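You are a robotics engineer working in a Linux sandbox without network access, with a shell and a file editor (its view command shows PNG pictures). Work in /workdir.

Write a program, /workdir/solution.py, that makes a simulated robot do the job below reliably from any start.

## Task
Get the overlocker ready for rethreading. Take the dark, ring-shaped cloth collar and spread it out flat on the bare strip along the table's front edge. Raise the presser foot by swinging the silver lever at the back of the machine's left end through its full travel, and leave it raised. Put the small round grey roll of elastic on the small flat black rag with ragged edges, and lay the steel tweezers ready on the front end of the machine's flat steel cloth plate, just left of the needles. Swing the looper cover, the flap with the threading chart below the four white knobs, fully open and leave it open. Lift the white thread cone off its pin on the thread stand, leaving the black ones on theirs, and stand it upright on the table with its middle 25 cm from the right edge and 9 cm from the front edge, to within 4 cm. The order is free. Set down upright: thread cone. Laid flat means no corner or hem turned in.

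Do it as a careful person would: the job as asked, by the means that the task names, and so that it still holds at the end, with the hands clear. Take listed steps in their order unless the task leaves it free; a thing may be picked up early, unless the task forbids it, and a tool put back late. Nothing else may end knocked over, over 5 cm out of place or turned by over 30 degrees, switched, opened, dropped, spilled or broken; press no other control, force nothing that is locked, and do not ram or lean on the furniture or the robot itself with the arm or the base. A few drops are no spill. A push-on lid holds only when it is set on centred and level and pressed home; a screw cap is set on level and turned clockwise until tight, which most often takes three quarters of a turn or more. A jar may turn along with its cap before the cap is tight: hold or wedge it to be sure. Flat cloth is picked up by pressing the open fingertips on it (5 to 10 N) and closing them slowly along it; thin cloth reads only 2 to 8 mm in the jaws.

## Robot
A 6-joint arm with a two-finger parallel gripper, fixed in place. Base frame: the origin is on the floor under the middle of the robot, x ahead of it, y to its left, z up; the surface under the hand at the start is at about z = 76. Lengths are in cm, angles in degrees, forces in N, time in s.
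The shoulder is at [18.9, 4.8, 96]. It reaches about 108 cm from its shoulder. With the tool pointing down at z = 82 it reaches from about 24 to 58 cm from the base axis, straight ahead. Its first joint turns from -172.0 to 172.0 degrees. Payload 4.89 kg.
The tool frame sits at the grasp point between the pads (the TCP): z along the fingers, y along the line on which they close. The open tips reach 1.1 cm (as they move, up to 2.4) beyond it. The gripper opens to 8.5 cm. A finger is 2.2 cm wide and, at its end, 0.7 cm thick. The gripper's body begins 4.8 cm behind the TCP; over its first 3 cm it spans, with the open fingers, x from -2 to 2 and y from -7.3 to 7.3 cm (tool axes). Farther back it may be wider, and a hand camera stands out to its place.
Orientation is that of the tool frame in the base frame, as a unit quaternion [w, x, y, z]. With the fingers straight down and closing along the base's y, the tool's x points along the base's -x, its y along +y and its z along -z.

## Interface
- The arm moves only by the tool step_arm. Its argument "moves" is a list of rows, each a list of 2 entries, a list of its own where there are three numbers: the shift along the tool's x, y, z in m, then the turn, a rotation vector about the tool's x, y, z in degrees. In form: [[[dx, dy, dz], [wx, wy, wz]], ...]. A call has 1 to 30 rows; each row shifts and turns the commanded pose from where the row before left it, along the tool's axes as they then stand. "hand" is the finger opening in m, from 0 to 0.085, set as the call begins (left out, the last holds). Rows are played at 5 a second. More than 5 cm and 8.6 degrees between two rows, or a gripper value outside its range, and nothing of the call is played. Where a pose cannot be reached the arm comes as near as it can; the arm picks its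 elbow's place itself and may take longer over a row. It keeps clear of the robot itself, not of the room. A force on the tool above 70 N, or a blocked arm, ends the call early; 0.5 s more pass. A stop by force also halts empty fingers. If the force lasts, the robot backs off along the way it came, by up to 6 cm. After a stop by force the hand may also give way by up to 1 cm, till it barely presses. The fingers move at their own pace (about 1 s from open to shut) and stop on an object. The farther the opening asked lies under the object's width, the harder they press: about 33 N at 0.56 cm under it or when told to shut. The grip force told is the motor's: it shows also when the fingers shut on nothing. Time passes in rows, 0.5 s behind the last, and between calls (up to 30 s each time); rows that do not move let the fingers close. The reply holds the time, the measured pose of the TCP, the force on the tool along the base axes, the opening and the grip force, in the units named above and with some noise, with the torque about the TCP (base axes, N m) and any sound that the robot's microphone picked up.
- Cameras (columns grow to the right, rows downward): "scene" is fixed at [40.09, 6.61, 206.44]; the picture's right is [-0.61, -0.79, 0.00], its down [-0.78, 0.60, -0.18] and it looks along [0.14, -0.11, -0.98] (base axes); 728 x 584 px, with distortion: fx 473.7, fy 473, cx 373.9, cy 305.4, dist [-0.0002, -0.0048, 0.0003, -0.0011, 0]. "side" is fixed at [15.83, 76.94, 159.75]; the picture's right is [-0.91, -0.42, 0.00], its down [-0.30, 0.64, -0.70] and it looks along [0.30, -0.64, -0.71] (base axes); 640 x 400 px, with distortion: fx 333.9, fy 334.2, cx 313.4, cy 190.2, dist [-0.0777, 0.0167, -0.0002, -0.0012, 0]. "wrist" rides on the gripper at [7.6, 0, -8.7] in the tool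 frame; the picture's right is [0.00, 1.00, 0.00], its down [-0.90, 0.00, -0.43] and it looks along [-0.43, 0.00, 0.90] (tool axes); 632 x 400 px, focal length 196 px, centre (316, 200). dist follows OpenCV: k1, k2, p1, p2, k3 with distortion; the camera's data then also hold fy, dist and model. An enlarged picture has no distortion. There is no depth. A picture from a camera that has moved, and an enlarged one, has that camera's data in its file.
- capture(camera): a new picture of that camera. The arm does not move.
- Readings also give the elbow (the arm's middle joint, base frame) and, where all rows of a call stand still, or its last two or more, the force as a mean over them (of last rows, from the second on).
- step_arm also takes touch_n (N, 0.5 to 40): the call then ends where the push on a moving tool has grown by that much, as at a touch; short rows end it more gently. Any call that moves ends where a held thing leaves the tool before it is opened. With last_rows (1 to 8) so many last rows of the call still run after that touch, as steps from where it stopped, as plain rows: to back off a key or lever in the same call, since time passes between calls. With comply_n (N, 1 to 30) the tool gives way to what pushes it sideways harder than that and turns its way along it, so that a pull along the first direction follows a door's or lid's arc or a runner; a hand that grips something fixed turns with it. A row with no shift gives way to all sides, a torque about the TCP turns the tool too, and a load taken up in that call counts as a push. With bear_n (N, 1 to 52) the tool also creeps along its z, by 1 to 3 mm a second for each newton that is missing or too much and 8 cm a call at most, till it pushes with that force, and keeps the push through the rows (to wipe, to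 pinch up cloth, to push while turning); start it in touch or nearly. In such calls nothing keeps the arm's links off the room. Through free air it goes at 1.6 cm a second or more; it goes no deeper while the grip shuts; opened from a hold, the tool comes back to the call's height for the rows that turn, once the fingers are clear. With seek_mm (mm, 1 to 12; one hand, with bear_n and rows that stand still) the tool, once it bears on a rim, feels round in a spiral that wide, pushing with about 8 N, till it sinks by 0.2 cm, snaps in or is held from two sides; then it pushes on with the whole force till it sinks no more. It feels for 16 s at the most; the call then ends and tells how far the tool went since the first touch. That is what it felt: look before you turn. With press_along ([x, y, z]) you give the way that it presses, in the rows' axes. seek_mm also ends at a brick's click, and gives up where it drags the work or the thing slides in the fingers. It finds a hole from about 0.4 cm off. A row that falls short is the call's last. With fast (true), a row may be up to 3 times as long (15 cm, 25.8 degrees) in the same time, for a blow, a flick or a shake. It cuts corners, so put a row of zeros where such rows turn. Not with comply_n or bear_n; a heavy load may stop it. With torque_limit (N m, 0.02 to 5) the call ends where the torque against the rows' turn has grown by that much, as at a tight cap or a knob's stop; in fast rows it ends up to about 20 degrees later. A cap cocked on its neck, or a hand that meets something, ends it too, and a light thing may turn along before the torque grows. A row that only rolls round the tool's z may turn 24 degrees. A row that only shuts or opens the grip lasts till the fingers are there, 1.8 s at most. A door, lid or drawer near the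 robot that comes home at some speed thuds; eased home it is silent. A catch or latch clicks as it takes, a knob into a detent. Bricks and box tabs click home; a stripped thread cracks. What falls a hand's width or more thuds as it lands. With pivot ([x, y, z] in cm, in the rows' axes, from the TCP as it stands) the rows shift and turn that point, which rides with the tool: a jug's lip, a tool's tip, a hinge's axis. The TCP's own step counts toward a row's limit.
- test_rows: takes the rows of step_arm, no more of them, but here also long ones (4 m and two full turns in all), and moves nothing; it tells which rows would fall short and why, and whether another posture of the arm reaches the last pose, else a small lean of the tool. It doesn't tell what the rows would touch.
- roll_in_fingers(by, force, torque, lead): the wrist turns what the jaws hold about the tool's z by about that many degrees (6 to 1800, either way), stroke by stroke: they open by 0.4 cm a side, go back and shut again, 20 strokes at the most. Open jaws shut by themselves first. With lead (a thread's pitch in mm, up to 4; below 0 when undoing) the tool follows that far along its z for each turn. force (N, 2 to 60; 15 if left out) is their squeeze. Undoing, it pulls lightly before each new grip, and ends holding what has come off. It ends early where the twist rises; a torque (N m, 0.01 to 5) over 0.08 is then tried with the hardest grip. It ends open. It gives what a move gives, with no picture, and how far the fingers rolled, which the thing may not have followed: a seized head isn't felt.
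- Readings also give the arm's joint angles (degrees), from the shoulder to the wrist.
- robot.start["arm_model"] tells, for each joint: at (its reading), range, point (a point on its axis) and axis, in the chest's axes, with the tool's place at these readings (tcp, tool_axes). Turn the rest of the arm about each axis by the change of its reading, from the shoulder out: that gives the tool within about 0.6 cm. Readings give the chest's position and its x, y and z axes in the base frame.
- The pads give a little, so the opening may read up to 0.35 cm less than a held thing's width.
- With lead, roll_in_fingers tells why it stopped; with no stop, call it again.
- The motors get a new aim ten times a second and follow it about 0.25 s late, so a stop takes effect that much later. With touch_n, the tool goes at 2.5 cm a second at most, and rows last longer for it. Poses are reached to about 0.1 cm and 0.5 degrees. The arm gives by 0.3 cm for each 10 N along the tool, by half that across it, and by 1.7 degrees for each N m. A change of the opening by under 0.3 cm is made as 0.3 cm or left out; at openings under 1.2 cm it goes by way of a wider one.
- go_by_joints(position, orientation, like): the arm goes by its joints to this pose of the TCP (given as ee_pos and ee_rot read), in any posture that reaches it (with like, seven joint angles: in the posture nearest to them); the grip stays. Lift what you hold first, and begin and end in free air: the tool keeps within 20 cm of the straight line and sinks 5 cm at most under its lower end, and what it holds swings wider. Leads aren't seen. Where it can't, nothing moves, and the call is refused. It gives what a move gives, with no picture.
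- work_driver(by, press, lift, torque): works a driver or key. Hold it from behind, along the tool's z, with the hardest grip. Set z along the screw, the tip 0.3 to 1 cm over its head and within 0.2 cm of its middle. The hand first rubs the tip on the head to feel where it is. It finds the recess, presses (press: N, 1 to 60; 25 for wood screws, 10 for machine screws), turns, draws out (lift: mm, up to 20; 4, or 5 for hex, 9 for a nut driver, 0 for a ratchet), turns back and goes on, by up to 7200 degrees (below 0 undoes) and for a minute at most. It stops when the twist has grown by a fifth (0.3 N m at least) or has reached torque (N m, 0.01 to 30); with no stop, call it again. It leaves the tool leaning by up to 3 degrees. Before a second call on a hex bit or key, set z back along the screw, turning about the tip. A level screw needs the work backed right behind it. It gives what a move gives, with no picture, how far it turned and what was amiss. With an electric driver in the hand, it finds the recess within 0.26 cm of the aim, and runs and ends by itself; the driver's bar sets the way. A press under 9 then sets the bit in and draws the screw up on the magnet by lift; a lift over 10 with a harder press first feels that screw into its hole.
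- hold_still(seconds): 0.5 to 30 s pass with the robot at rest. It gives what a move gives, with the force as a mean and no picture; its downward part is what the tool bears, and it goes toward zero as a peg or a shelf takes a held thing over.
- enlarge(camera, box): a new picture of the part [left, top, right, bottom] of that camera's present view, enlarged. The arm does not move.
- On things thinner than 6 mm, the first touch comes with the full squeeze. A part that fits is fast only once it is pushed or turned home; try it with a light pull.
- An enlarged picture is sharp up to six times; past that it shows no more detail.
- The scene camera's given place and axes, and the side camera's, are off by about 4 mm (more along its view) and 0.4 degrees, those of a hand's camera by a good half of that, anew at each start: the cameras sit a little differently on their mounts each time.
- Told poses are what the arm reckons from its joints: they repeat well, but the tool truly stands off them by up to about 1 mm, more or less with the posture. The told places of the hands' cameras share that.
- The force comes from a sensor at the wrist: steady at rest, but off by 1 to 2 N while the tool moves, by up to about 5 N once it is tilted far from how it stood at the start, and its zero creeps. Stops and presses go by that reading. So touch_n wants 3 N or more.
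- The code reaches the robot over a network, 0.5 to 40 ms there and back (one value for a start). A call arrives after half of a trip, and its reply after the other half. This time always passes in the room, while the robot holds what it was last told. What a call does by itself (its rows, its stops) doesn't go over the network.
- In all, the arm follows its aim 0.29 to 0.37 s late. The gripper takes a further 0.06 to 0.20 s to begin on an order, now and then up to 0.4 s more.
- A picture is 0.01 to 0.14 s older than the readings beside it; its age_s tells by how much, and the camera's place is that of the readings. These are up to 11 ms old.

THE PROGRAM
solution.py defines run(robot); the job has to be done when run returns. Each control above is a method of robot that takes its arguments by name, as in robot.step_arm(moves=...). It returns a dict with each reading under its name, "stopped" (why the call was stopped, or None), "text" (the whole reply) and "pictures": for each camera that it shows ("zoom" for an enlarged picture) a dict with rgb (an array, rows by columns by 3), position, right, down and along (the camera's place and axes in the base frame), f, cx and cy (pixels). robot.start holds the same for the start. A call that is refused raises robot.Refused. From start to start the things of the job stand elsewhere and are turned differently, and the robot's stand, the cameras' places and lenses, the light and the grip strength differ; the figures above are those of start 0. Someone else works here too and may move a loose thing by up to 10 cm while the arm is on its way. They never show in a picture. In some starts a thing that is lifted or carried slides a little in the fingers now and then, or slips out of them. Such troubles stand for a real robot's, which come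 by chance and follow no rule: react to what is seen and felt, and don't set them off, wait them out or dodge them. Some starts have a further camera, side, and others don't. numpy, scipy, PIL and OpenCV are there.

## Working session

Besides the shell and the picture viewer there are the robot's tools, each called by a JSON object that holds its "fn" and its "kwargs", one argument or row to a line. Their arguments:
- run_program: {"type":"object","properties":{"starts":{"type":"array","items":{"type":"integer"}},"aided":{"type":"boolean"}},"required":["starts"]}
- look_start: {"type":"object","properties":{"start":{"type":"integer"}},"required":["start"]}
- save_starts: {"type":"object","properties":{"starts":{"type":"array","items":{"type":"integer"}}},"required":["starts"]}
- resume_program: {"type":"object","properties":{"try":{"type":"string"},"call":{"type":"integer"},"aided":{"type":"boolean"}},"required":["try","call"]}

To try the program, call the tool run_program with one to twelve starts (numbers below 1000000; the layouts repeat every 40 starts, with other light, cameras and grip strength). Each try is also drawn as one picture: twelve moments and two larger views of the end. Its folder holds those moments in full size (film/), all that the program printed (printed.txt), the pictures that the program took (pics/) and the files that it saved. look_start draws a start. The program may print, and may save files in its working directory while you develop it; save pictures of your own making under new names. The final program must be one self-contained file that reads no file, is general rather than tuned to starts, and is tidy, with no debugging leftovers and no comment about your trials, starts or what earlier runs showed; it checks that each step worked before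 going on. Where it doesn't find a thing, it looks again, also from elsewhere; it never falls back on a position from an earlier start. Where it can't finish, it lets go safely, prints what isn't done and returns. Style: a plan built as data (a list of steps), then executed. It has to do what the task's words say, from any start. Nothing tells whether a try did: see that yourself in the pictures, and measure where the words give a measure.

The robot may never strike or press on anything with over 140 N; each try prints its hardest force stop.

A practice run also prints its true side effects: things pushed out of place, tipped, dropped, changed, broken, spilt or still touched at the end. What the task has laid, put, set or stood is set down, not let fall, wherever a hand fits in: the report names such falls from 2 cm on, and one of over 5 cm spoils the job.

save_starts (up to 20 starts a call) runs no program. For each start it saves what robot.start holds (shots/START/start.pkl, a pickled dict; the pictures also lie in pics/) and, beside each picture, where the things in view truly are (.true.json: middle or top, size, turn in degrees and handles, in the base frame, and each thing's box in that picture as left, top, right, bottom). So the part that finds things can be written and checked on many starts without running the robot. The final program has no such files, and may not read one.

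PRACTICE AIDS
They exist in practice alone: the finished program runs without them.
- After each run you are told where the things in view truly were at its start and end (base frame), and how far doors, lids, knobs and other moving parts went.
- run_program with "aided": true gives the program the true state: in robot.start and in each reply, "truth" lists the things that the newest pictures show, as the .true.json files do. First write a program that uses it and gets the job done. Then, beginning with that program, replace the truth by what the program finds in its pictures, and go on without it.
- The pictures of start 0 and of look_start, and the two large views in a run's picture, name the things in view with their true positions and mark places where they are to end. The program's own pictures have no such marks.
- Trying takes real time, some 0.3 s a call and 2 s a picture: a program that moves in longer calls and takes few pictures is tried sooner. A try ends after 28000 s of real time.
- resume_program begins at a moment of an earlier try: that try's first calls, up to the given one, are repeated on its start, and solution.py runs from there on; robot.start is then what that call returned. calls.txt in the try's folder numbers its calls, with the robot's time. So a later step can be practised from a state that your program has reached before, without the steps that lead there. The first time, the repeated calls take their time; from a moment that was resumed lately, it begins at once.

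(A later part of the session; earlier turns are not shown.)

View /workdir/dev/m.png

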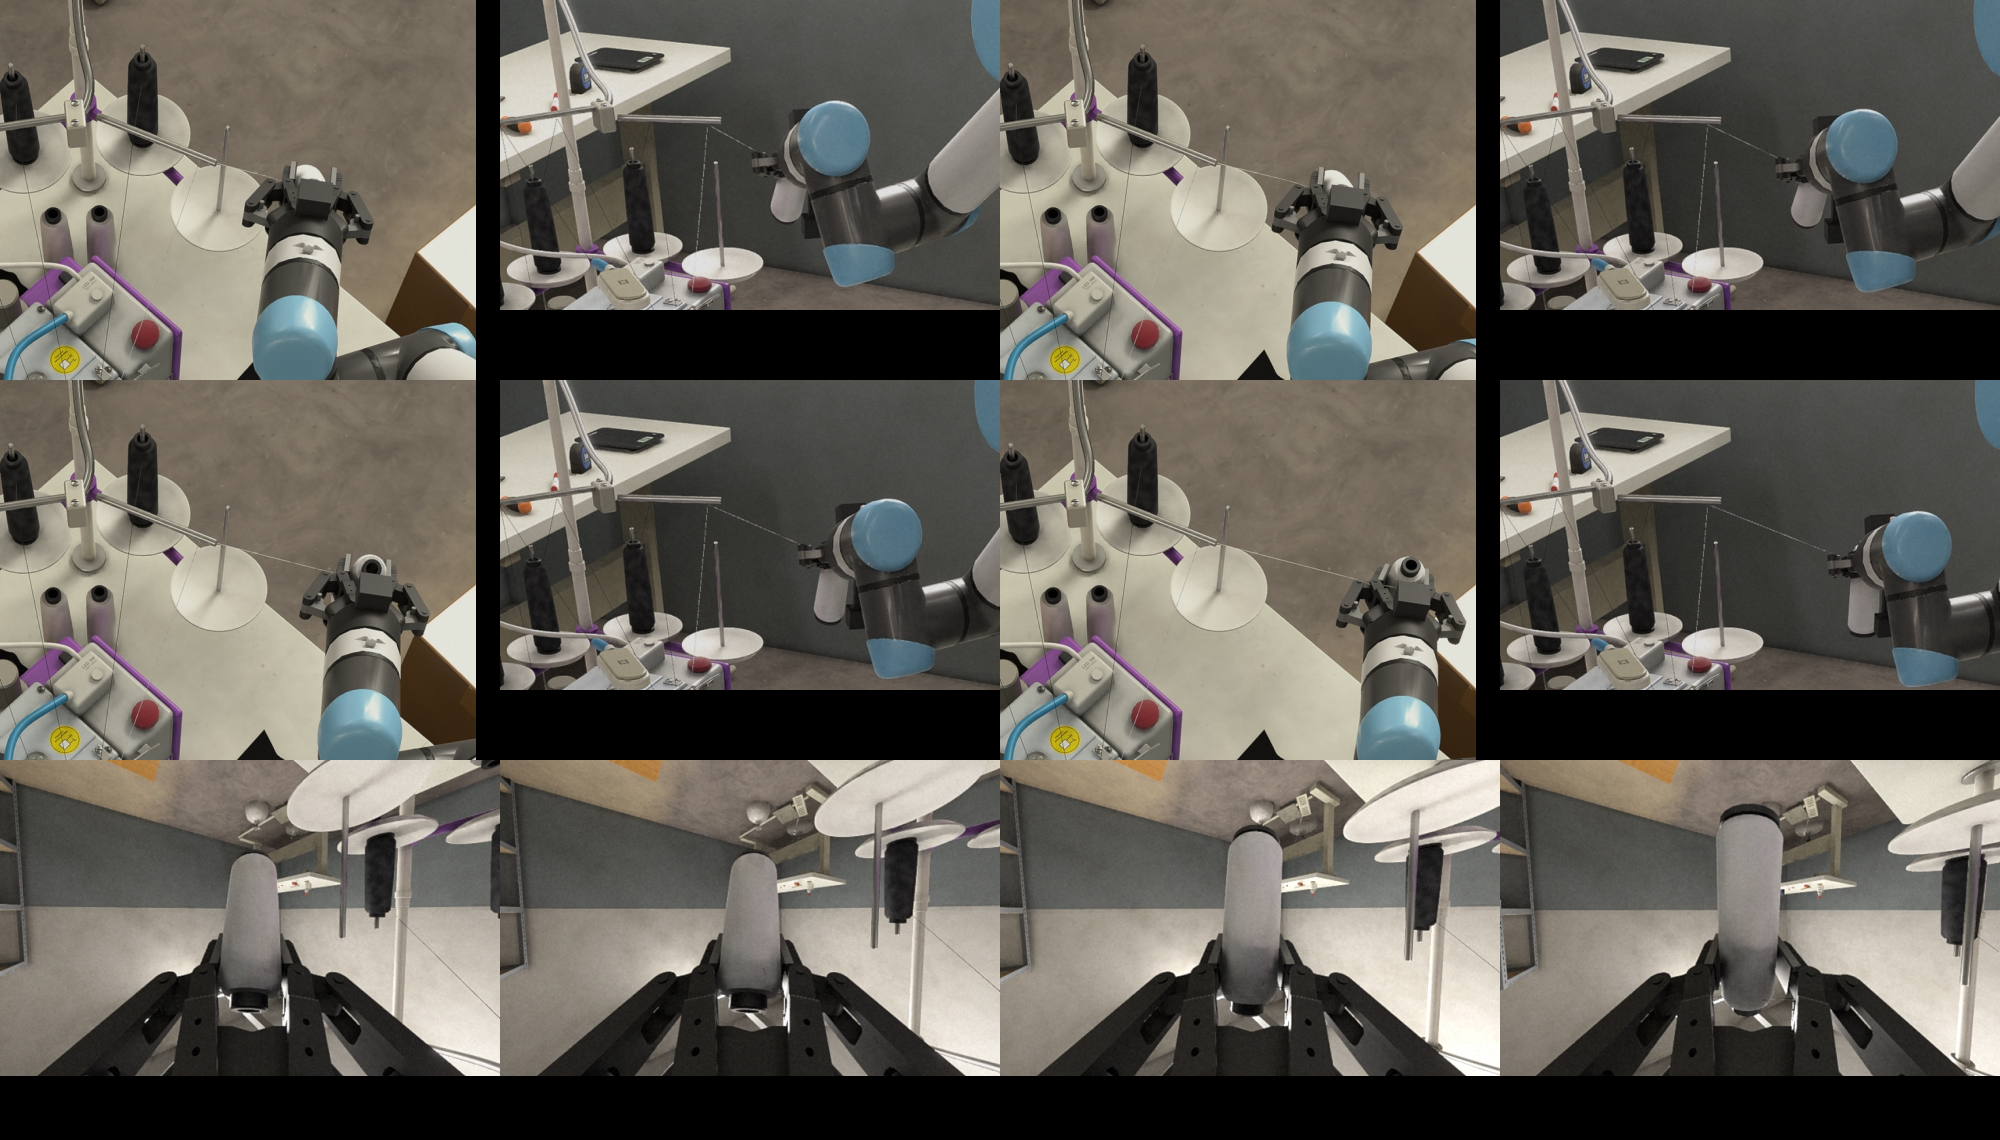

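```bash
cd /workdir/dev/src; wc -l *; cat 10_head.py 30_hand.py
```

```text
  155 10_head.py
  345 20_view.py
  161 30_hand.py
  566 40_job.py
 1227 total
"""Gets an overlocker ready for rethreading.

Lengths are in cm and angles in degrees. The work frame stands on the table top under the middle of the
machine's row of knobs: x points into the table, y to the left and z up.
"""
from collections import namedtuple

import cv2
import numpy as np
from scipy import ndimage, optimize
from scipy.spatial.transform import Rotation

TABLE_HEIGHT, TABLE_WIDTH = 76.0, 122.0
UP = np.array([0.0, 0.0, 1.0])

# The gripper and its camera, in the tool frame.
CAMERA_PLACE = np.array([7.6, 0.0, -8.7])
CAMERA_AXES = np.array([[0.0, 1.0, 0.0], [-0.9015, 0.0, -0.4327], [-0.4327, 0.0, 0.9015]])
FULL_OPENING, WRIST_LENGTH = 8.5, 24.0
CRUISE_HEIGHT = 20.0

# The arm's first axis in the base frame, and how far from it the downward hand works.
ARM_AXIS, NEAREST, FARTHEST = np.array([6.0, 0.0, 0.0]), 29.0, 80.0

# The build of the machine, in the work frame.
KNOB_HEIGHT, KNOB_PITCH = 17.65, 3.2
PLATE_HEIGHT, PLATE_FRONT, PLATE_MIDDLE = 6.5, -2.2, np.array([2.3, 18.0, 6.5])
LEVER_PIVOT, LEVER_TRAVEL = np.array([19.4, 15.7, 19.0]), 40.0
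COVER_HINGE, COVER_TRAVEL = np.array([2.7, -2.1, 1.7]), 80.0

# The sizes of the loose things.
ROLL_RADIUS, ROLL_HEIGHT = 2.0, 1.2
TWEEZERS_LENGTH, TWEEZERS_HEIGHT = 13.7, 0.8
CONE_RADIUS, CONE_GRIP, PIN_HEIGHT = 2.05, 8.0, 14.7

# The flat collar: its area without and with the hole, and its outlines. The first point of the hem is its one sharp
# corner; x points to the narrow end of the ring and y to its bowed side.
COLLAR_AREA, COLLAR_SPREAD = 137.0, 173.0
COLLAR_HEM = np.array([[-10.0, -4.1], [-2.7, -4.8], [3.0, -5.8], [5.0, -5.2], [6.4, -3.2], [6.8, 1.7], [6.0, 5.2],
                       [4.5, 6.7], [1.5, 7.3], [-1.5, 6.6], [-7.9, 3.7], [-9.7, 0.0]])
COLLAR_HOLE = np.array([[-4.4, -1.6], [2.3, -2.8], [3.5, -2.0], [4.1, 0.8], [3.5, 2.3], [1.3, 2.7], [-3.3, 1.5],
                        [-4.4, 0.0]])

# Places on the table, from its front right corner.
CONE_GOAL, COLLAR_GOAL, STRIP_DEPTH = np.array([9.0, 25.0, 0.0]), np.array([13.5, 93.0, 0.0]), 27.0


class Trouble(Exception):
    """An attempt at a step went wrong."""


# ---------------------------------------------------------------------------------------------- geometry

def vec(*values):
    return np.array(values, float)


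def unit(v):
    return np.asarray(v, float) / np.linalg.norm(v)


def heading(azimuth):
    """The level unit vector (or vectors) of an azimuth."""
    a = np.radians(azimuth)
    return np.stack([np.cos(a), np.sin(a), np.zeros_like(a)], -1)


def azimuth_of(v):
    return float(np.degrees(np.arctan2(v[1], v[0])))


def turn_about(axis, angle):
    return Rotation.from_rotvec(unit(axis) * np.radians(angle)).as_matrix()


def tool_axes(z, x):
    z = unit(z)
    x = unit(x - z * (x @ z))
    return np.c_[x, np.cross(z, x), z]


def lean(azimuth, tilt):
    """The fingers tilted from straight down toward an azimuth, closing level, with the camera behind them."""
    ahead, t = heading(azimuth), np.radians(tilt)
    return tool_axes(ahead * np.sin(t) - UP * np.cos(t), -ahead * np.cos(t) - UP * np.sin(t))


def upright(closing):
    """The fingers straight down, closing along a level direction, with the least turn of the wrist."""
    return lean((azimuth_of(closing) + 180) % 180 - 90, 0)


def tip_reach(opening):
    """How far the fingertips stand beyond the grasp point."""
    return float(np.interp(opening, [0, 2, 3.5, 5, 7, 8.5], [2.4, 2.38, 2.3, 2.1, 1.65, 1.1]))


def grid(centre, half_x, half_y, step, z):
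    """Points of a level rectangle, indexed by x and then by y."""
    x, y = np.meshgrid(np.arange(-half_x, half_x + step / 2, step), np.arange(-half_y, half_y + step / 2, step),
                       indexing="ij")
    return np.dstack([x + centre[0], y + centre[1], np.full(x.shape, float(z))])


def disc(diameter):
    return cv2.getStructuringElement(cv2.MORPH_ELLIPSE, (int(diameter) | 1,) * 2)


def smoothed(loop, width):
    return ndimage.gaussian_filter1d(loop, width, axis=0, mode="wrap")


def resampled(loop, step):
    """A closed line through some points, as points an even step apart."""
    loop = np.vstack([loop, loop[:1]])
    run = np.append(0, np.cumsum(np.linalg.norm(np.diff(loop, axis=0), axis=1)))
    return np.column_stack([np.interp(np.arange(0, run[-1], step), run, values) for values in loop.T])


def outward_normals(loop, width):
    tangents = np.roll(smoothed(loop, width), -1, 0) - np.roll(smoothed(loop, width), 1, 0)
    normals = np.cross(tangents, UP) / (np.linalg.norm(tangents, axis=1, keepdims=True) + 1e-9)
    return normals * np.sign(np.sum(normals * (loop - loop.mean(0))))


def peak(score):
    return np.unravel_index(np.nanargmax(score), score.shape)


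def polish(score, start, steps):
    """The arguments near a start for which a score is highest, and that score."""
    simplex = np.asarray(start, float) + np.vstack([np.zeros(len(steps)), np.diag(steps)])
    best = optimize.minimize(lambda v: -score(v), simplex[0], method="Nelder-Mead",
                             options=dict(initial_simplex=simplex, xatol=0.01, fatol=1e-4))
    return best.x, -best.fun


class Frame:
    """A level frame, given in the robot's base frame."""

    def __init__(self, origin, azimuth=0.0):
        self.origin, self.azimuth, self.axes = np.asarray(origin, float), azimuth, turn_about(UP, azimuth)

    def from_base(self, point):
        return (np.asarray(point, float) - self.origin) @ self.axes

    def to_base(self, point):
        return self.axes @ point + self.origin

    def child(self, origin, azimuth):
        return Frame(self.to_base(origin), self.azimuth + azimuth)


DOWN = lean(0, 0)


# ---------------------------------------------------------------------------------------------- the hand

class Hand:
    """Moves the gripper through poses (place, axes) of a frame and takes pictures with its camera."""
    STILL = [[0, 0, 0], [0, 0, 0]]

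    def __init__(self, robot):
        self.robot, self.reading = robot, robot.start
        self.frame = Frame(TABLE_HEIGHT * UP)
        self.camera_offset = np.zeros(3)
        self.loaded = False
        self.way_out = []

    @property
    def place(self):
        return self.frame.from_base(self.reading["ee_pos"])

    @property
    def axes(self):
        w, x, y, z = self.reading["ee_rot"]
        return self.frame.axes.T @ Rotation.from_quat([x, y, z, w]).as_matrix()

    @property
    def opening(self):
        return self.reading["opening"]

    def reach_to(self, point):
        """The level distance of a point from the arm's first axis."""
        return np.linalg.norm((point - self.frame.from_base(ARM_AXIS))[..., :2], axis=-1)

    def outward(self, point):
        """The level direction from the arm's first axis to a point."""
        return unit((point - self.frame.from_base(ARM_AXIS)) * [1, 1, 0])

    def rows(self, way, step, turn=8.4):
        place, axes, rows = self.place, self.axes, []
        for goal, goal_axes in way:
            spin = Rotation.from_matrix(axes.T @ goal_axes).as_rotvec()
            count = int(np.ceil(max(np.linalg.norm(goal - place) / step, np.degrees(np.linalg.norm(spin)) / turn)))
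            for _ in range(count):
                rows.append([(axes.T @ (goal - place) / count / 100).tolist(), np.degrees(spin / count).tolist()])
                axes = axes @ Rotation.from_rotvec(spin / count).as_matrix()
            place = goal
        return rows or [self.STILL]

    def can_reach(self, *way):
        return "would fall short" not in self.robot.test_rows(moves=self.rows(way, 15, 25)[:30])["text"]

    def play(self, rows, opening=None, **options):
        """Plays rows; returns whether they ended at a touch."""
        if opening is not None:
            options["hand"] = opening / 100
        for first in range(0, len(rows), 30):
            self.reading = self.robot.step_arm(moves=rows[first:first + 30], **options)
            reason = self.reading["stopped"]
            if reason and "touch_n" in options and "as was asked" in reason:
                return True
            if reason:
                raise Trouble(reason)
        return False

    def move(self, *way, step=4.9, opening=None):
        """Goes through free air."""
        self.play(self.rows(way, step), opening)
        if np.linalg.norm(self.place - way[-1][0]) > 1.5:
            raise Trouble("a pose was out of reach")

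    def feel(self, *way, force=4.0, step=0.5):
        """Goes slowly until the push has grown by a force; returns whether it did."""
        return self.play(self.rows(way, step), touch_n=force)

    def shift(self, *offsets, step=2.0):
        self.move(*[(self.place + offset, self.axes) for offset in offsets], step=step)

    def lower(self, depth, force=4.0, step=0.3):
        return self.feel((self.place - depth * UP, self.axes), force=force, step=step)

    def bearing(self, press):
        """The options of a call that bears straight down with a force."""
        return {"bear_n": press, "press_along": (-UP @ self.axes).tolist()} if press else {}

    def wait(self, rows=2, opening=None, press=None):
        """Stands still, for the fingers to move; with press, bearing down with that force."""
        self.play([self.STILL] * rows, opening, **self.bearing(press))

    def grip(self, thinnest, thickest, opening=0.0, press=None):
        self.wait(4, opening, press)
        if not thinnest < self.opening < thickest:
            raise Trouble(f"the fingers closed to {self.opening:.2f} cm, which is not the thing")
        self.loaded = True

    def release(self, opening, press=None):
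        self.loaded = False
        self.wait(3, opening, press)

    def travel(self, *way, opening=None):
        """Goes to the first pose over the top of everything that is on the front of the table, then on."""
        here, there = self.place, way[0][0]
        if np.linalg.norm((there - here)[:2]) > 12:
            ends = [(here, self.axes), way[0]]
            over = [(vec(p[0], p[1], max(p[2], CRUISE_HEIGHT)), axes) for p, axes in ends]
            line = np.linspace(over[0][0], over[1][0], 9)
            closest = self.reach_to(line).argmin()
            if 0 < closest < 8 and self.reach_to(line[closest]) < NEAREST + 3:
                over.insert(1, (line[closest] + vec(NEAREST + 7 - self.reach_to(line[closest]), 0, 0), DOWN))
            way = over + list(way)
        self.move(*way, opening=opening)

    def enter(self, *way, opening=None):
        """Goes in close to the machine by a way that withdraw takes back."""
        self.way_out = list(way[::-1])
        self.travel(*way, opening=opening)

    def withdraw(self):
        way, self.way_out = self.way_out, []
        if way:
            self.move(*way)

    def let_go(self):
        """Sets down whatever is still held, opens a little and backs off to free air."""
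        self.wait()
        if self.loaded and self.opening > 0.1:
            self.lower(self.place[2] - 1.5, step=1.0)
        self.release(min(FULL_OPENING, self.opening + 2.5))
        back = 2 * UP - 7 * self.axes[:, 2]
        back += max(0, NEAREST - self.reach_to(self.place - WRIST_LENGTH * self.axes[:, 2])) * self.outward(self.place)
        self.feel((self.place + back, self.axes), force=15, step=1.0)
        self.withdraw()
        self.travel((vec(-17, np.clip(self.place[1], -25, 50), CRUISE_HEIGHT + 4), DOWN))

    def zoom(self, target, half, lowest=0.07):
        """An enlarged wrist picture of what lies within half (1.6 times that sideways) of a target."""
        x, y, depth = CAMERA_AXES @ ((target - self.place) @ self.axes - CAMERA_PLACE)
        u, v, size = 316 + 196 * x / depth, 200 + 196 * y / depth, 196 * half / depth
        box = np.clip([u - 1.58 * size, v - size, u + 1.58 * size, v + size], 0, [632, 400, 632, 400])
        picture = self.robot.enlarge(camera="wrist", box=[int(b) for b in box])["pictures"]["zoom"]
        return View(picture, self.frame, self.camera_offset, lowest)

    @staticmethod
    def viewpoint(target, distance, azimuth, elevation):
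        """The pose from which the camera sees a target clear of the fingers."""
        axes = lean(azimuth, 80 - elevation)
        sight = heading(azimuth) * np.cos(np.radians(elevation)) - UP * np.sin(np.radians(elevation))
        return target - distance * sight - axes @ CAMERA_PLACE, axes

    def look(self, target, half, distance, azimuth=0, elevation=80):
        self.travel(self.viewpoint(target, distance, azimuth, elevation))
        return self.zoom(target, half)

    def look_down(self, target, half):
        """Looks at a part of the table from above, keeping off the machine and within reach."""
        place, axes = self.viewpoint(target, 2.7 * half, 0, 80)
        place[0] = min(place[0], -11 if place[1] > -18 else -5)
        while self.reach_to(place) < NEAREST:
            place[0] += 1
        while self.reach_to(place) > FARTHEST:
            place[1] += np.sign(self.frame.from_base(ARM_AXIS)[1] - place[1])
        self.travel((place, axes))
        return self.zoom(target, half)
```

```bash
cd /workdir/dev/src; cat 40_job.py
```

```text
# ---------------------------------------------------------------------------------------------- the steps

class Job:
    """The hand, and what has been learned of the workplace."""

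    def __init__(self, robot):
        self.robot, self.hand = robot, Hand(robot)
        self.table = None
        self.seen = {}
        self.lever_before = None
        self.settled = set()
        self.collar, self.collar_moves, self.spreads = None, 0, []
        self.cone_tries = 0
        self.random = np.random.default_rng(0)

    def on_table(self, x, y):
        return self.table.to_base(vec(x, y, 0))

    def last_seen(self, name):
        return [self.seen[name]] if name in self.seen else []

    def search(self, name, finder, close_half):
        """Finds a loose thing on the table and looks at it from near by; returns what was found and the view."""
        spots = [vec(-15, -2, 0), vec(-15, -26, 0), vec(-15, 24, 0)]
        spots += [self.on_table(13, y) for y in (45, 20, 70, 95)]
        for spot in self.last_seen(name) + spots:
            found = finder(self.hand.look_down(spot, 14), spot, 14)
            if found is not None:
                self.seen[name] = spot = np.atleast_2d(found)[0]
                view = self.hand.look_down(spot, close_half)
                found = finder(view, spot, close_half)
                if found is not None:
                    return found, view
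        raise Trouble(f"the {name} was not found")


# The workplace

def find_table_corner(job):
    hand, scene = job.hand, job.robot.start["pictures"]["scene"]
    base = Frame(TABLE_HEIGHT * UP)
    for aside in (15, 35, -10, None):
        azimuth, front, right = find_table(View(scene, base))
        if front is not None and right is not None:
            return base.child(heading(azimuth) * front + heading(azimuth + 90) * right, azimuth)
        if aside is not None:
            hand.frame = base.child(np.zeros(3), azimuth if front is not None else 0)
            hand.move((vec(40, hand.place[1], hand.place[2]), hand.axes), (vec(40, aside, hand.place[2]), DOWN))
            scene = job.robot.capture(camera="scene")["pictures"]["scene"]
    raise Trouble("the table's edges were not found")


def calibrate_camera(hand):
    hand.move((vec(20, hand.place[1], hand.place[2]), hand.axes), opening=FULL_OPENING)
    for y in (80, 92, 68):
        hand.travel((vec(17, y, 26), DOWN), (vec(17, y, 14), DOWN))
        offset = camera_offset(hand.robot.enlarge(camera="wrist", box=[211, 180, 421, 313])["pictures"]["zoom"])
        if offset is not None:
            hand.camera_offset = offset
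            return


def find_machine(hand):
    for x, y in ((42, 45), (42, 70), (42, 25), (42, 90)):
        first = hand.look(vec(x, y, 14), 13, 28, 0, 32)
        rays = find_knobs(first)
        if rays is None:
            continue
        row = np.mean([first.eye + ray * (KNOB_HEIGHT - first.eye[2]) / ray[2] for ray in rays], axis=0)
        views = [hand.look(row - 3 * UP, 8, 25, azimuth, 32) for azimuth in (0, -35)]
        rays = [find_knobs(view) for view in views]
        if all(found is not None for found in rays):
            dots = np.array([crossing([view.eye for view in views], pair) for pair in zip(*rays)])
            askew = azimuth_of(dots[-1] - dots[0]) - 90
            return hand.frame.child(dots.mean(0) * [1, 1, 0], askew / 2 if abs(askew) < 1.5 else askew)
    raise Trouble("the machine's knobs were not found")


def survey(job):
    hand = job.hand
    hand.frame = table = find_table_corner(job)
    calibrate_camera(hand)
    hand.frame = machine = find_machine(hand)
    job.table = Frame(machine.from_base(table.origin), table.azimuth - machine.azimuth)


def workplace_is_known(job):
    return job.table is not None


# The roll of elastic

def locate_rag(job):
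    spots = [vec(-5, -24, 0), job.on_table(22, 22), job.on_table(22, 50)]
    for spot in job.last_seen("rag") + spots:
        view = job.hand.look_down(spot, 14)
        rag = find_rag(view, spot, 14)
        if rag is not None:
            job.seen["rag"] = rag
            return rag, view
    raise Trouble("the rag was not found")


def put_roll_on_rag(job):
    hand, opening = job.hand, 6.0
    roll, view = job.search("roll", find_roll, 7)
    closing = min(heading(np.arange(0.0, 180.0, 15.0)),
                  key=lambda d: clutter(view, finger_marks(roll, d, opening)) + 0.08 * abs(d[0]))
    axes = upright(closing) if roll[0] < -6 else lean(0, 15)
    at = roll + 0.3 * UP - axes[:, 2] * tip_reach(2 * ROLL_RADIUS)
    hand.move((at + 7 * UP, axes), (at + 2 * UP, axes), opening=opening)
    if hand.feel((at, axes)) and hand.place[2] > at[2] + 0.3:
        raise Trouble("the fingers came down on something beside the roll")
    hand.grip(3.2, 4.5)
    hand.shift(4 * UP)
    over = locate_rag(job)[0] + (at - roll)
    hand.move((over + 8 * UP, axes), (over + 2.5 * UP, axes), step=3)
    if not hand.lower(3.5, force=3, step=0.4):
        raise Trouble("the roll met nothing to lie on")
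    hand.release(5.5)
    hand.shift(7 * UP)
    job.seen["roll"] = job.seen["rag"]


def roll_is_on_rag(job):
    rag, view = locate_rag(job)
    roll = find_roll(view, rag, 5, floor=0.2)
    return roll is not None and np.linalg.norm((roll - rag)[:2]) < 2.5


# The collar

PLATE_GATE = (vec(-18, 19, 22), DOWN)
FIRST_TILT = 20


def look_at_plate(hand):
    hand.enter(PLATE_GATE)
    return hand.look(PLATE_MIDDLE, 7.5, 22, 0, 50)


def locate_collar(job):
    spots = [job.table.to_base(COLLAR_GOAL), vec(-12, 22, 0), job.on_table(15, 65), vec(-12, 45, 0), vec(-15, 0, 0)]
    for spot in job.last_seen("collar") + spots:
        for half in (13, 13, 16):
            found = find_collar(job.hand.look_down(spot, half), spot, half, job.table)
            if found is None:
                break
            collar, cut_off = found
            spot = collar.middle
            if not cut_off and all(np.linalg.norm(spot - rag) > 6 for rag in job.last_seen("rag")):
                job.seen["collar"] = spot
                return collar
    raise Trouble("the collar was not found")


def is_on_strip(job, points, margin):
    depth, along, _ = job.table.from_base(points).T
    return margin < depth.min() and depth.max() < STRIP_DEPTH - margin and along.max() < TABLE_WIDTH - margin


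def pinch(hand, point, axes):
    """Presses the slightly open fingertips on cloth and closes them on it."""
    opening = 2.4
    at = point - tip_reach(opening) * axes[:, 2] - (0.66 * axes[:, 0] if axes[2, 2] > -0.99 else 0)
    hand.move((at + 6 * UP, axes), (at + 2 * UP, axes), opening=opening)
    if not hand.lower(3):
        raise Trouble("there was nothing under the fingers to pinch")
    hand.wait(3, press=6)
    hand.grip(0.08, 1.6, press=6)


def lay_out(job, side, tilt):
    """Lowers the hanging collar on to the strip while drawing it along, so that it trails out flat.

    Fingers that are tilted toward the robot take up the slack of a bowed side that hangs there.
    """
    hand, along = job.hand, side * job.table.axes[:, 1]
    end = job.table.to_base(COLLAR_GOAL + [2, 0, 0]) + 6.5 * along + 1.2 * UP
    start = end - 28 * along + 15 * UP

    def pose(done):
        axes = lean(0, -tilt * min(1, 4 * (1 - done)))
        return start + (end - start) * done - tip_reach(0) * axes[:, 2], axes

    hand.move((pose(0)[0] + 3 * UP, pose(0)[1]), pose(0), step=4)
    hand.move(*[pose(done) for done in np.linspace(0, 1, 17)[1:]])
    hand.lower(2)
    hand.release(2.4, press=4)
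    hand.shift(4 * UP)
    job.seen["collar"], job.spreads = job.table.to_base(COLLAR_GOAL), []


def lay_out_again(job, collar):
    """Lifts the collar by its narrow end, or by any far point of its hem where that end is not in order."""
    hand, random = job.hand, job.random
    awkward = 5.0 * ((hand.reach_to(collar.rim) < NEAREST - 2) | (collar.rim[:, 0] > -6))
    hem, outward = collar.hem_toward(collar.axes @ heading(random.normal(8, 3)), collar.origin, -awkward)
    flawed = collar.dent > 1.5 and np.linalg.norm(hem - collar.flaw_place) < 2.5
    by_narrow_end = collar.fit > 45 and random.random() < (0.3 if flawed else 0.95)
    if not by_narrow_end:
        farness = 0.15 * np.linalg.norm(collar.rim - collar.middle, axis=1)
        hem, outward = collar.hem_toward(heading(random.uniform(0, 360)), collar.middle, farness - awkward)
    axes = upright(outward)
    pinch(hand, hem - random.uniform(1.1, 1.5) * outward + 0.2 * UP, axes)
    hand.shift(19 * UP + max(0, NEAREST - hand.reach_to(hem)) * hand.outward(hem), step=3)
    bowed_side_near = collar.axes[:, 1] @ axes[:, 0] > 0
    lay_out(job, np.sign(outward @ axes[:, 1]), 30 if by_narrow_end and bowed_side_near else 0)


def stroke(hand, start, shift):
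    """Rests the shut fingertips lightly on cloth and draws it over the table."""
    nearest = min(hand.reach_to(start), hand.reach_to(start + shift))
    tilt = np.degrees(np.arcsin(np.clip((NEAREST - nearest) / WRIST_LENGTH, 0, 0.5)))
    axes = turn_about(np.cross(UP, hand.outward(start)), tilt) @ upright(shift)
    at = start - tip_reach(0) * axes[:, 2]
    hand.move((at + 6 * UP, axes), (at + 1.8 * UP, axes), opening=0)
    if not hand.lower(2.8):
        raise Trouble("there was nothing under the fingers to stroke")
    hand.play(hand.rows([(hand.place + shift, axes)], 1.2), **hand.bearing(3))
    hand.shift(4 * UP)


def smooth_out(job, collar):
    """Draws the worst part of the hem outward; where the strip has no room for that, draws the collar back."""
    shift = (min(collar.dent, 5) + job.random.uniform(1.5, 3)) * collar.flaw_normal
    if is_on_strip(job, collar.rim + shift, 2):
        stroke(job.hand, collar.flaw_place - 1.2 * collar.flaw_normal, shift)
        return
    shift = job.table.axes @ ((COLLAR_GOAL - job.table.from_base(collar.middle)) * [1, 0.3, 0])
    if np.linalg.norm(shift) < 3:
        shift = shift - 3 * collar.flaw_normal
    hem, outward = collar.hem_toward(unit(shift), collar.middle)
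    stroke(job.hand, hem - 1.3 * outward, shift)


def spread_collar(job):
    """One move toward a flat collar: off the plate, then strokes while they gain ground, else a new lay."""
    hand, collar = job.hand, job.collar
    job.collar, job.collar_moves = None, job.collar_moves + 1
    if "collar" not in job.seen:
        band = find_draped_band(look_at_plate(hand))
        if band is not None:
            pinch(hand, band, lean(0, 30))
            hand.shift(vec(-1, 1, 5), vec(-5, 3, 13), step=1.5)
            hand.way_out = []
            lay_out(job, -1, FIRST_TILT)
            return
        hand.withdraw()
    collar = collar or locate_collar(job)
    job.spreads.append(collar.spread)
    gaining = len(job.spreads) < 3 or (len(job.spreads) < 12 and collar.spread > job.spreads[-3] + 2)
    near_goal = np.linalg.norm(collar.middle - job.table.to_base(COLLAR_GOAL)) < 13
    if collar.fit > 45 and near_goal and gaining:
        smooth_out(job, collar)
    else:
        lay_out_again(job, collar)


def collar_is_spread(job):
    """Whether it lies flat on the strip. Slight ripples are borne the more, the longer they have withstood."""
    collar = locate_collar(job)
    allowed = np.interp(job.collar_moves, [15, 100], [1.0, 1.7]) + (0.4 if "collar" in job.settled else 0)
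    if is_on_strip(job, collar.rim, 2.3) and collar.unevenness() < allowed:
        job.settled.add("collar")
        return True
    job.collar = collar
    return False


# The tweezers

TWEEZERS_AZIMUTH = 54.0


def pick_tweezers(job):
    """Takes the tweezers where the fingers have room; returns how far from their middle, along the tool's x."""
    hand, opening = job.hand, 2.2
    (middle, heel), view = job.search("tweezers", find_tweezers, 9)
    across = np.cross(UP, heel)
    axes = upright(across)
    offsets = sorted((0.0, 4.7, 2.5, -2.5, -4.5), key=lambda offset: clutter(
        view, finger_marks(middle + offset * heel, across, opening)) + 0.015 * abs(offset - 0.5))
    for offset in offsets:
        at = middle + offset * heel + (tip_reach(opening) + 0.17) * UP
        hand.move((at + 5 * UP, axes), (at + 2.5 * UP, axes), opening=opening)
        if not hand.feel((at, axes), step=0.4) or hand.place[2] < at[2] + 0.2:
            hand.grip(0.12, 1.3)
            return offset * float(heel @ axes[:, 0])
        hand.shift(3 * UP)
    raise Trouble("the fingers found no room beside the tweezers")


def lay_tweezers_on_plate(job):
    hand = job.hand
    offset = pick_tweezers(job)
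    hand.shift(4 * UP, step=1.5)
    hand.move((hand.place + vec(-3, 0, 5), DOWN))
    axes = tool_axes(lean(TWEEZERS_AZIMUTH - 90, 25)[:, 2], heading(TWEEZERS_AZIMUTH) * (1 if offset > 0 else -1))
    at = PLATE_MIDDLE + vec(-0.1, 0.3, 0.45) + offset * axes[:, 0] - 2.4 * axes[:, 2]
    hand.move((vec(-16, 6, 13), DOWN))
    hand.enter((vec(-15, 17, 14), DOWN), (vec(-11, 19, 13), axes))
    hand.move((at + 2.5 * UP, axes), step=3)
    if not hand.lower(3.5, force=3, step=0.3):
        raise Trouble("the tweezers met nothing to lie on")
    hand.shift(0.15 * UP)
    hand.release(1.8)
    hand.shift(UP - 3 * axes[:, 2], step=1.5)
    hand.withdraw()
    del job.seen["tweezers"]


def tweezers_are_on_plate(job):
    view = look_at_plate(job.hand)
    job.hand.withdraw()
    found = find_tweezers(view, PLATE_MIDDLE, 7, PLATE_HEIGHT, np.arange(-18.0, 19.0, 2.0) + TWEEZERS_AZIMUTH)
    return found is not None and np.linalg.norm(found[0] - PLATE_MIDDLE) < 3.5


# The presser foot's lever

LEVER_GATE = (vec(-14, 33, 28), DOWN)


def lever_picture(hand):
    """The log brightness over the space that the lever's handle swings through."""
    hand.enter(LEVER_GATE)
    view = hand.look(LEVER_PIVOT + vec(0, 5, -2), 5, 30, -35, 25)
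    swing, radius = np.meshgrid(np.radians(np.arange(-6.0, 47.0)), np.arange(4.0, 7.0, 0.1))
    tone = view.sample(LEVER_PIVOT + np.dstack([0 * swing, radius * np.cos(swing), -radius * np.sin(swing)]))
    return tone - np.median(tone)


def raise_presser_foot(job):
    hand, axes = job.hand, lean(-90, 10)

    def pad(angle):
        """The pose in which the shut fingertips lie on the handle at an angle of its swing."""
        return LEVER_PIVOT + turn_about([-1, 0, 0], angle) @ vec(0, 6.2, 0.5) - tip_reach(0) * axes[:, 2], axes

    if job.lever_before is None:
        job.lever_before = lever_picture(hand)
    hand.enter(LEVER_GATE, (vec(-4, 33, 28), axes), (LEVER_PIVOT + vec(0, 11, 9), axes), opening=0)
    hand.move(pad(-15), step=2)
    touched = hand.feel(*[pad(angle) for angle in range(-10, 56, 5)], force=12)
    if touched and hand.place[2] < pad(LEVER_TRAVEL - 8)[0][2]:
        job.settled.add("lever")
    hand.shift(vec(0, 2, 2))
    hand.withdraw()


def presser_foot_is_raised(job):
    if "lever" not in job.settled:
        return False
    change = np.abs(lever_picture(job.hand) - job.lever_before)
    job.hand.withdraw()
    return min(change[:, :13].mean(), change[:, -13:].mean()) > 0.08


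# The looper cover

def on_cover(angle, up, out):
    """A point of the cover, given from its hinge, with the cover opened by an angle."""
    return COVER_HINGE + turn_about([0, -1, 0], angle) @ vec(out, 0, up)


def cover_is_ajar(job):
    """Whether the dark panel behind the cover shows in place of the pale chart."""
    view = job.hand.look(vec(0, 1, 8), 10, 28, 0, 32)
    y, z = np.meshgrid(np.arange(-4.0, 6.0, 0.2), np.arange(6.0, 9.0, 0.2))
    panel = np.nanmedian(view.sample(np.dstack([np.full(y.shape, 4.5), y, z])))
    return panel < np.percentile(view.tone, 75) - 0.8


def pull_cover_ajar(hand):
    axes = lean(0, 58)

    def tab(angle, out):
        return on_cover(angle, 11.45, out) + 1.1 * axes[:, 0] - 2.3 * axes[:, 2], axes

    hand.move(tab(0, -7), tab(0, -1.2), opening=5)
    if not hand.feel(tab(0, 1), step=0.3):
        raise Trouble("the cover was not where the fingers felt for it")
    out = hand.place[0] - tab(0, 0)[0][0] - 0.2
    hand.move(tab(0, out))
    hand.grip(2.8, 4.0, opening=2)
    hand.loaded = False
    hand.feel(*[tab(angle, out - angle / 80) for angle in range(3, 34, 3)], force=25, step=0.7)
    hand.release(5)
    hand.shift(vec(-3, 0, 4))


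def open_cover(job):
    hand, axes = job.hand, lean(0, 40)

    def rim(angle, depth):
        return on_cover(angle, 11.7, 2.4) - 1.1 * axes[:, 0] + (depth - tip_reach(0)) * axes[:, 2], axes

    if not cover_is_ajar(job):
        pull_cover_ajar(hand)
    hand.move(rim(27, -2), opening=0)
    hand.feel(rim(27, 1.3), force=5)
    touched = hand.feel(*[rim(angle, 1.3) for angle in range(30, 92, 3)], force=12, step=0.7)
    if touched and hand.place[2] < rim(COVER_TRAVEL - 6, 1.3)[0][2]:
        job.settled.add("cover")
    hand.shift(vec(0.5, 0, 1.5), vec(-4, 0, 9))


def cover_is_open(job):
    return "cover" in job.settled and cover_is_ajar(job)


# The thread cone

STAND_GATE = (vec(-14, -18, 30), lean(-20, 55))


def locate_cone_on_stand(hand):
    hand.enter(STAND_GATE)
    for target in (vec(14, -32, 23), vec(20, -20, 23), vec(8, -42, 23)):
        views = [hand.look(target, 11.5, 33, azimuth, 15) for azimuth in (-15, -45)]
        foot = find_cone(views, target, 10, np.arange(15.0, 17.1, 0.5))
        if foot is not None:
            return foot
    return None


def grip_cone(hand, foot, axes):
    at = foot + CONE_GRIP * UP
    hand.move((at - 9 * axes[:, 2], axes), opening=8)
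    if hand.feel((at - 0.3 * axes[:, 2], axes), force=5, step=1):
        raise Trouble("the fingers met something on their way round the cone")
    hand.grip(3.3, 4.7, opening=3)


def cone_in_hand(hand):
    """The held cone's foot and its axis, which may have slid and tipped between the fingers."""
    at, across = hand.place + 0.3 * hand.axes[:, 2], hand.axes[:, 1]
    view = hand.zoom(at - 6 * UP, 9, lowest=np.inf)

    def pose(v):
        axis = turn_about(across, v[1]) @ UP
        return at - axis * v[0] + across * v[2], axis

    def likeness(v):
        return float(cone_likeness(view, *pose(v)))

    guess = max(((length, tilt, 0) for length in np.arange(5.0, 12.5, 0.25) for tilt in np.arange(-40.0, 41.0, 4.0)),
                key=likeness)
    best, score = polish(likeness, guess, [0.15, 2, 0.1])
    return pose(best if score > 0.45 else (CONE_GRIP, 0, 0))


def lift_cone_off_pin(job, foot):
    hand, lift = job.hand, (PIN_HEIGHT + 1.1) * UP
    at = foot + CONE_GRIP * UP
    grips = [(0, 67), (-10, 67), (-20, 69), (-32, 73)]
    grips = [grip for grip in grips[:-1] if hand.can_reach((at, lean(*grip)), (at + lift + UP, lean(*grip)))] + grips[-1:]
    azimuth, tilt = grips[job.cone_tries % len(grips)]
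    job.cone_tries += 1
    axes = lean(azimuth, tilt)
    grip_cone(hand, foot, axes)
    at = hand.place
    if hand.feel((at + lift, axes), force=12, step=1.5):
        raise Trouble("the cone or its thread caught on the way up")
    slid = foot[2] + lift[2] - cone_in_hand(hand)[0][2]
    if slid > 0.5:
        lift = lift + min(slid, 3) * UP
        hand.feel((at + lift, axes), force=12)
    aside = lean(-55, tilt)
    way = [(at + lift + vec(-2, -1.5, 0), axes), (at + lift + vec(-4, -2.5, -3.8), lean(0.85 * azimuth - 8, tilt)),
           (at + vec(-7, -2.5, 8), lean(0.6 * azimuth - 22, tilt)), (at + vec(-11, -1.5, 7), aside)]
    if hand.feel(way[0], force=6):
        hand.move((at + lift, axes))
        raise Trouble("the cone did not come clear of its pin")
    hand.move(*way[1:], step=1.5)
    hand.way_out = []
    hand.feel((hand.place - 11 * vec(0.62, 0.68, 0.38), aside), force=30)
    return tilt


def cone_goal(job):
    """Where the cone is to stand, and the azimuth along which the arm reaches it well."""
    goal = job.table.to_base(CONE_GOAL)
    return goal, float(np.interp(job.hand.reach_to(goal), [29, 43, 60], [40, 25, 10]))


def locate_cone_on_table(job):
    goal, facing = cone_goal(job)
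    for aside in (0, -20):
        foot = find_cone([job.hand.look(goal + 3 * UP, 9, 26, facing + aside, 48)], goal, 7, [0.0])
        if foot is not None:
            return foot * [1, 1, 0]
    return None


def stand_cone_on_table(job):
    hand, (goal, facing) = job.hand, cone_goal(job)
    foot = locate_cone_on_table(job) if job.cone_tries else None
    if foot is not None:
        tilt = 67
        grip_cone(hand, foot, lean(facing, tilt))
        hand.shift(3 * UP)
    else:
        foot = locate_cone_on_stand(hand)
        if foot is None:
            raise Trouble("the white cone was not found")
        tilt = lift_cone_off_pin(job, foot)
        hand.move((vec(-12, -33, 18), lean((facing - 55) / 2, tilt)), step=3)
    hand.move((goal + vec(9, -5, 15), lean(facing, tilt)), (goal + 14 * UP, lean(facing, tilt)), step=3)
    foot, axis = cone_in_hand(hand)
    upend = Rotation.from_rotvec(np.cross(axis, UP)).as_matrix() if axis[2] < 0.99 else np.eye(3)
    hand.move((goal + 2 * UP + upend @ (hand.place - foot), upend @ hand.axes), step=2)
    if not hand.lower(5, force=3, step=0.4):
        raise Trouble("the cone met nothing to stand on")
    hand.release(7.5)
    back = -unit(hand.axes[:, 2] * [1, 1, 0])
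    hand.shift(5 * back + 2 * UP, 6 * back + 10 * UP)


def cone_stands_at_goal(job):
    foot = locate_cone_on_table(job)
    return foot is not None and np.linalg.norm(foot - cone_goal(job)[0]) < 2.5


# ---------------------------------------------------------------------------------------------- the plan

Step = namedtuple("Step", "goal act check tries")

SURVEY = Step("find the table and the machine", survey, workplace_is_known, 3)
PLAN = [
    Step("put the roll of elastic on the rag", put_roll_on_rag, roll_is_on_rag, 6),
    Step("spread the collar flat on the front strip", spread_collar, collar_is_spread, 160),
    Step("lay the tweezers on the cloth plate", lay_tweezers_on_plate, tweezers_are_on_plate, 6),
    Step("raise the presser foot", raise_presser_foot, presser_foot_is_raised, 3),
    Step("open the looper cover", open_cover, cover_is_open, 3),
    Step("stand the white cone on the table", stand_cone_on_table, cone_stands_at_goal, 5),
]


def attempt(job, goal, *actions):
    """Runs actions and gives the last one's result; where one goes wrong, lets go safely and gives False."""
    try:
        return [action(job) for action in actions][-1]
    except Exception as trouble:
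        print(f"{goal}: {trouble!r}")
    try:
        job.hand.let_go()
    except (Trouble, job.robot.Refused) as trouble:
        print(f"backing off: {trouble!r}")
    return False


def carry_out(job, step):
    """Acts and checks until the step has worked or its tries are used up."""
    return any(attempt(job, step.goal, step.act, step.check) for _ in range(step.tries))


def run(robot):
    job, undone = Job(robot), PLAN
    if carry_out(job, SURVEY):
        for step in PLAN:
            carry_out(job, step)
        undone = [step for step in PLAN if not (attempt(job, step.goal, step.check) or carry_out(job, step))]
    print("Not done: " + "; ".join(step.goal for step in undone) if undone else "All done.")
```

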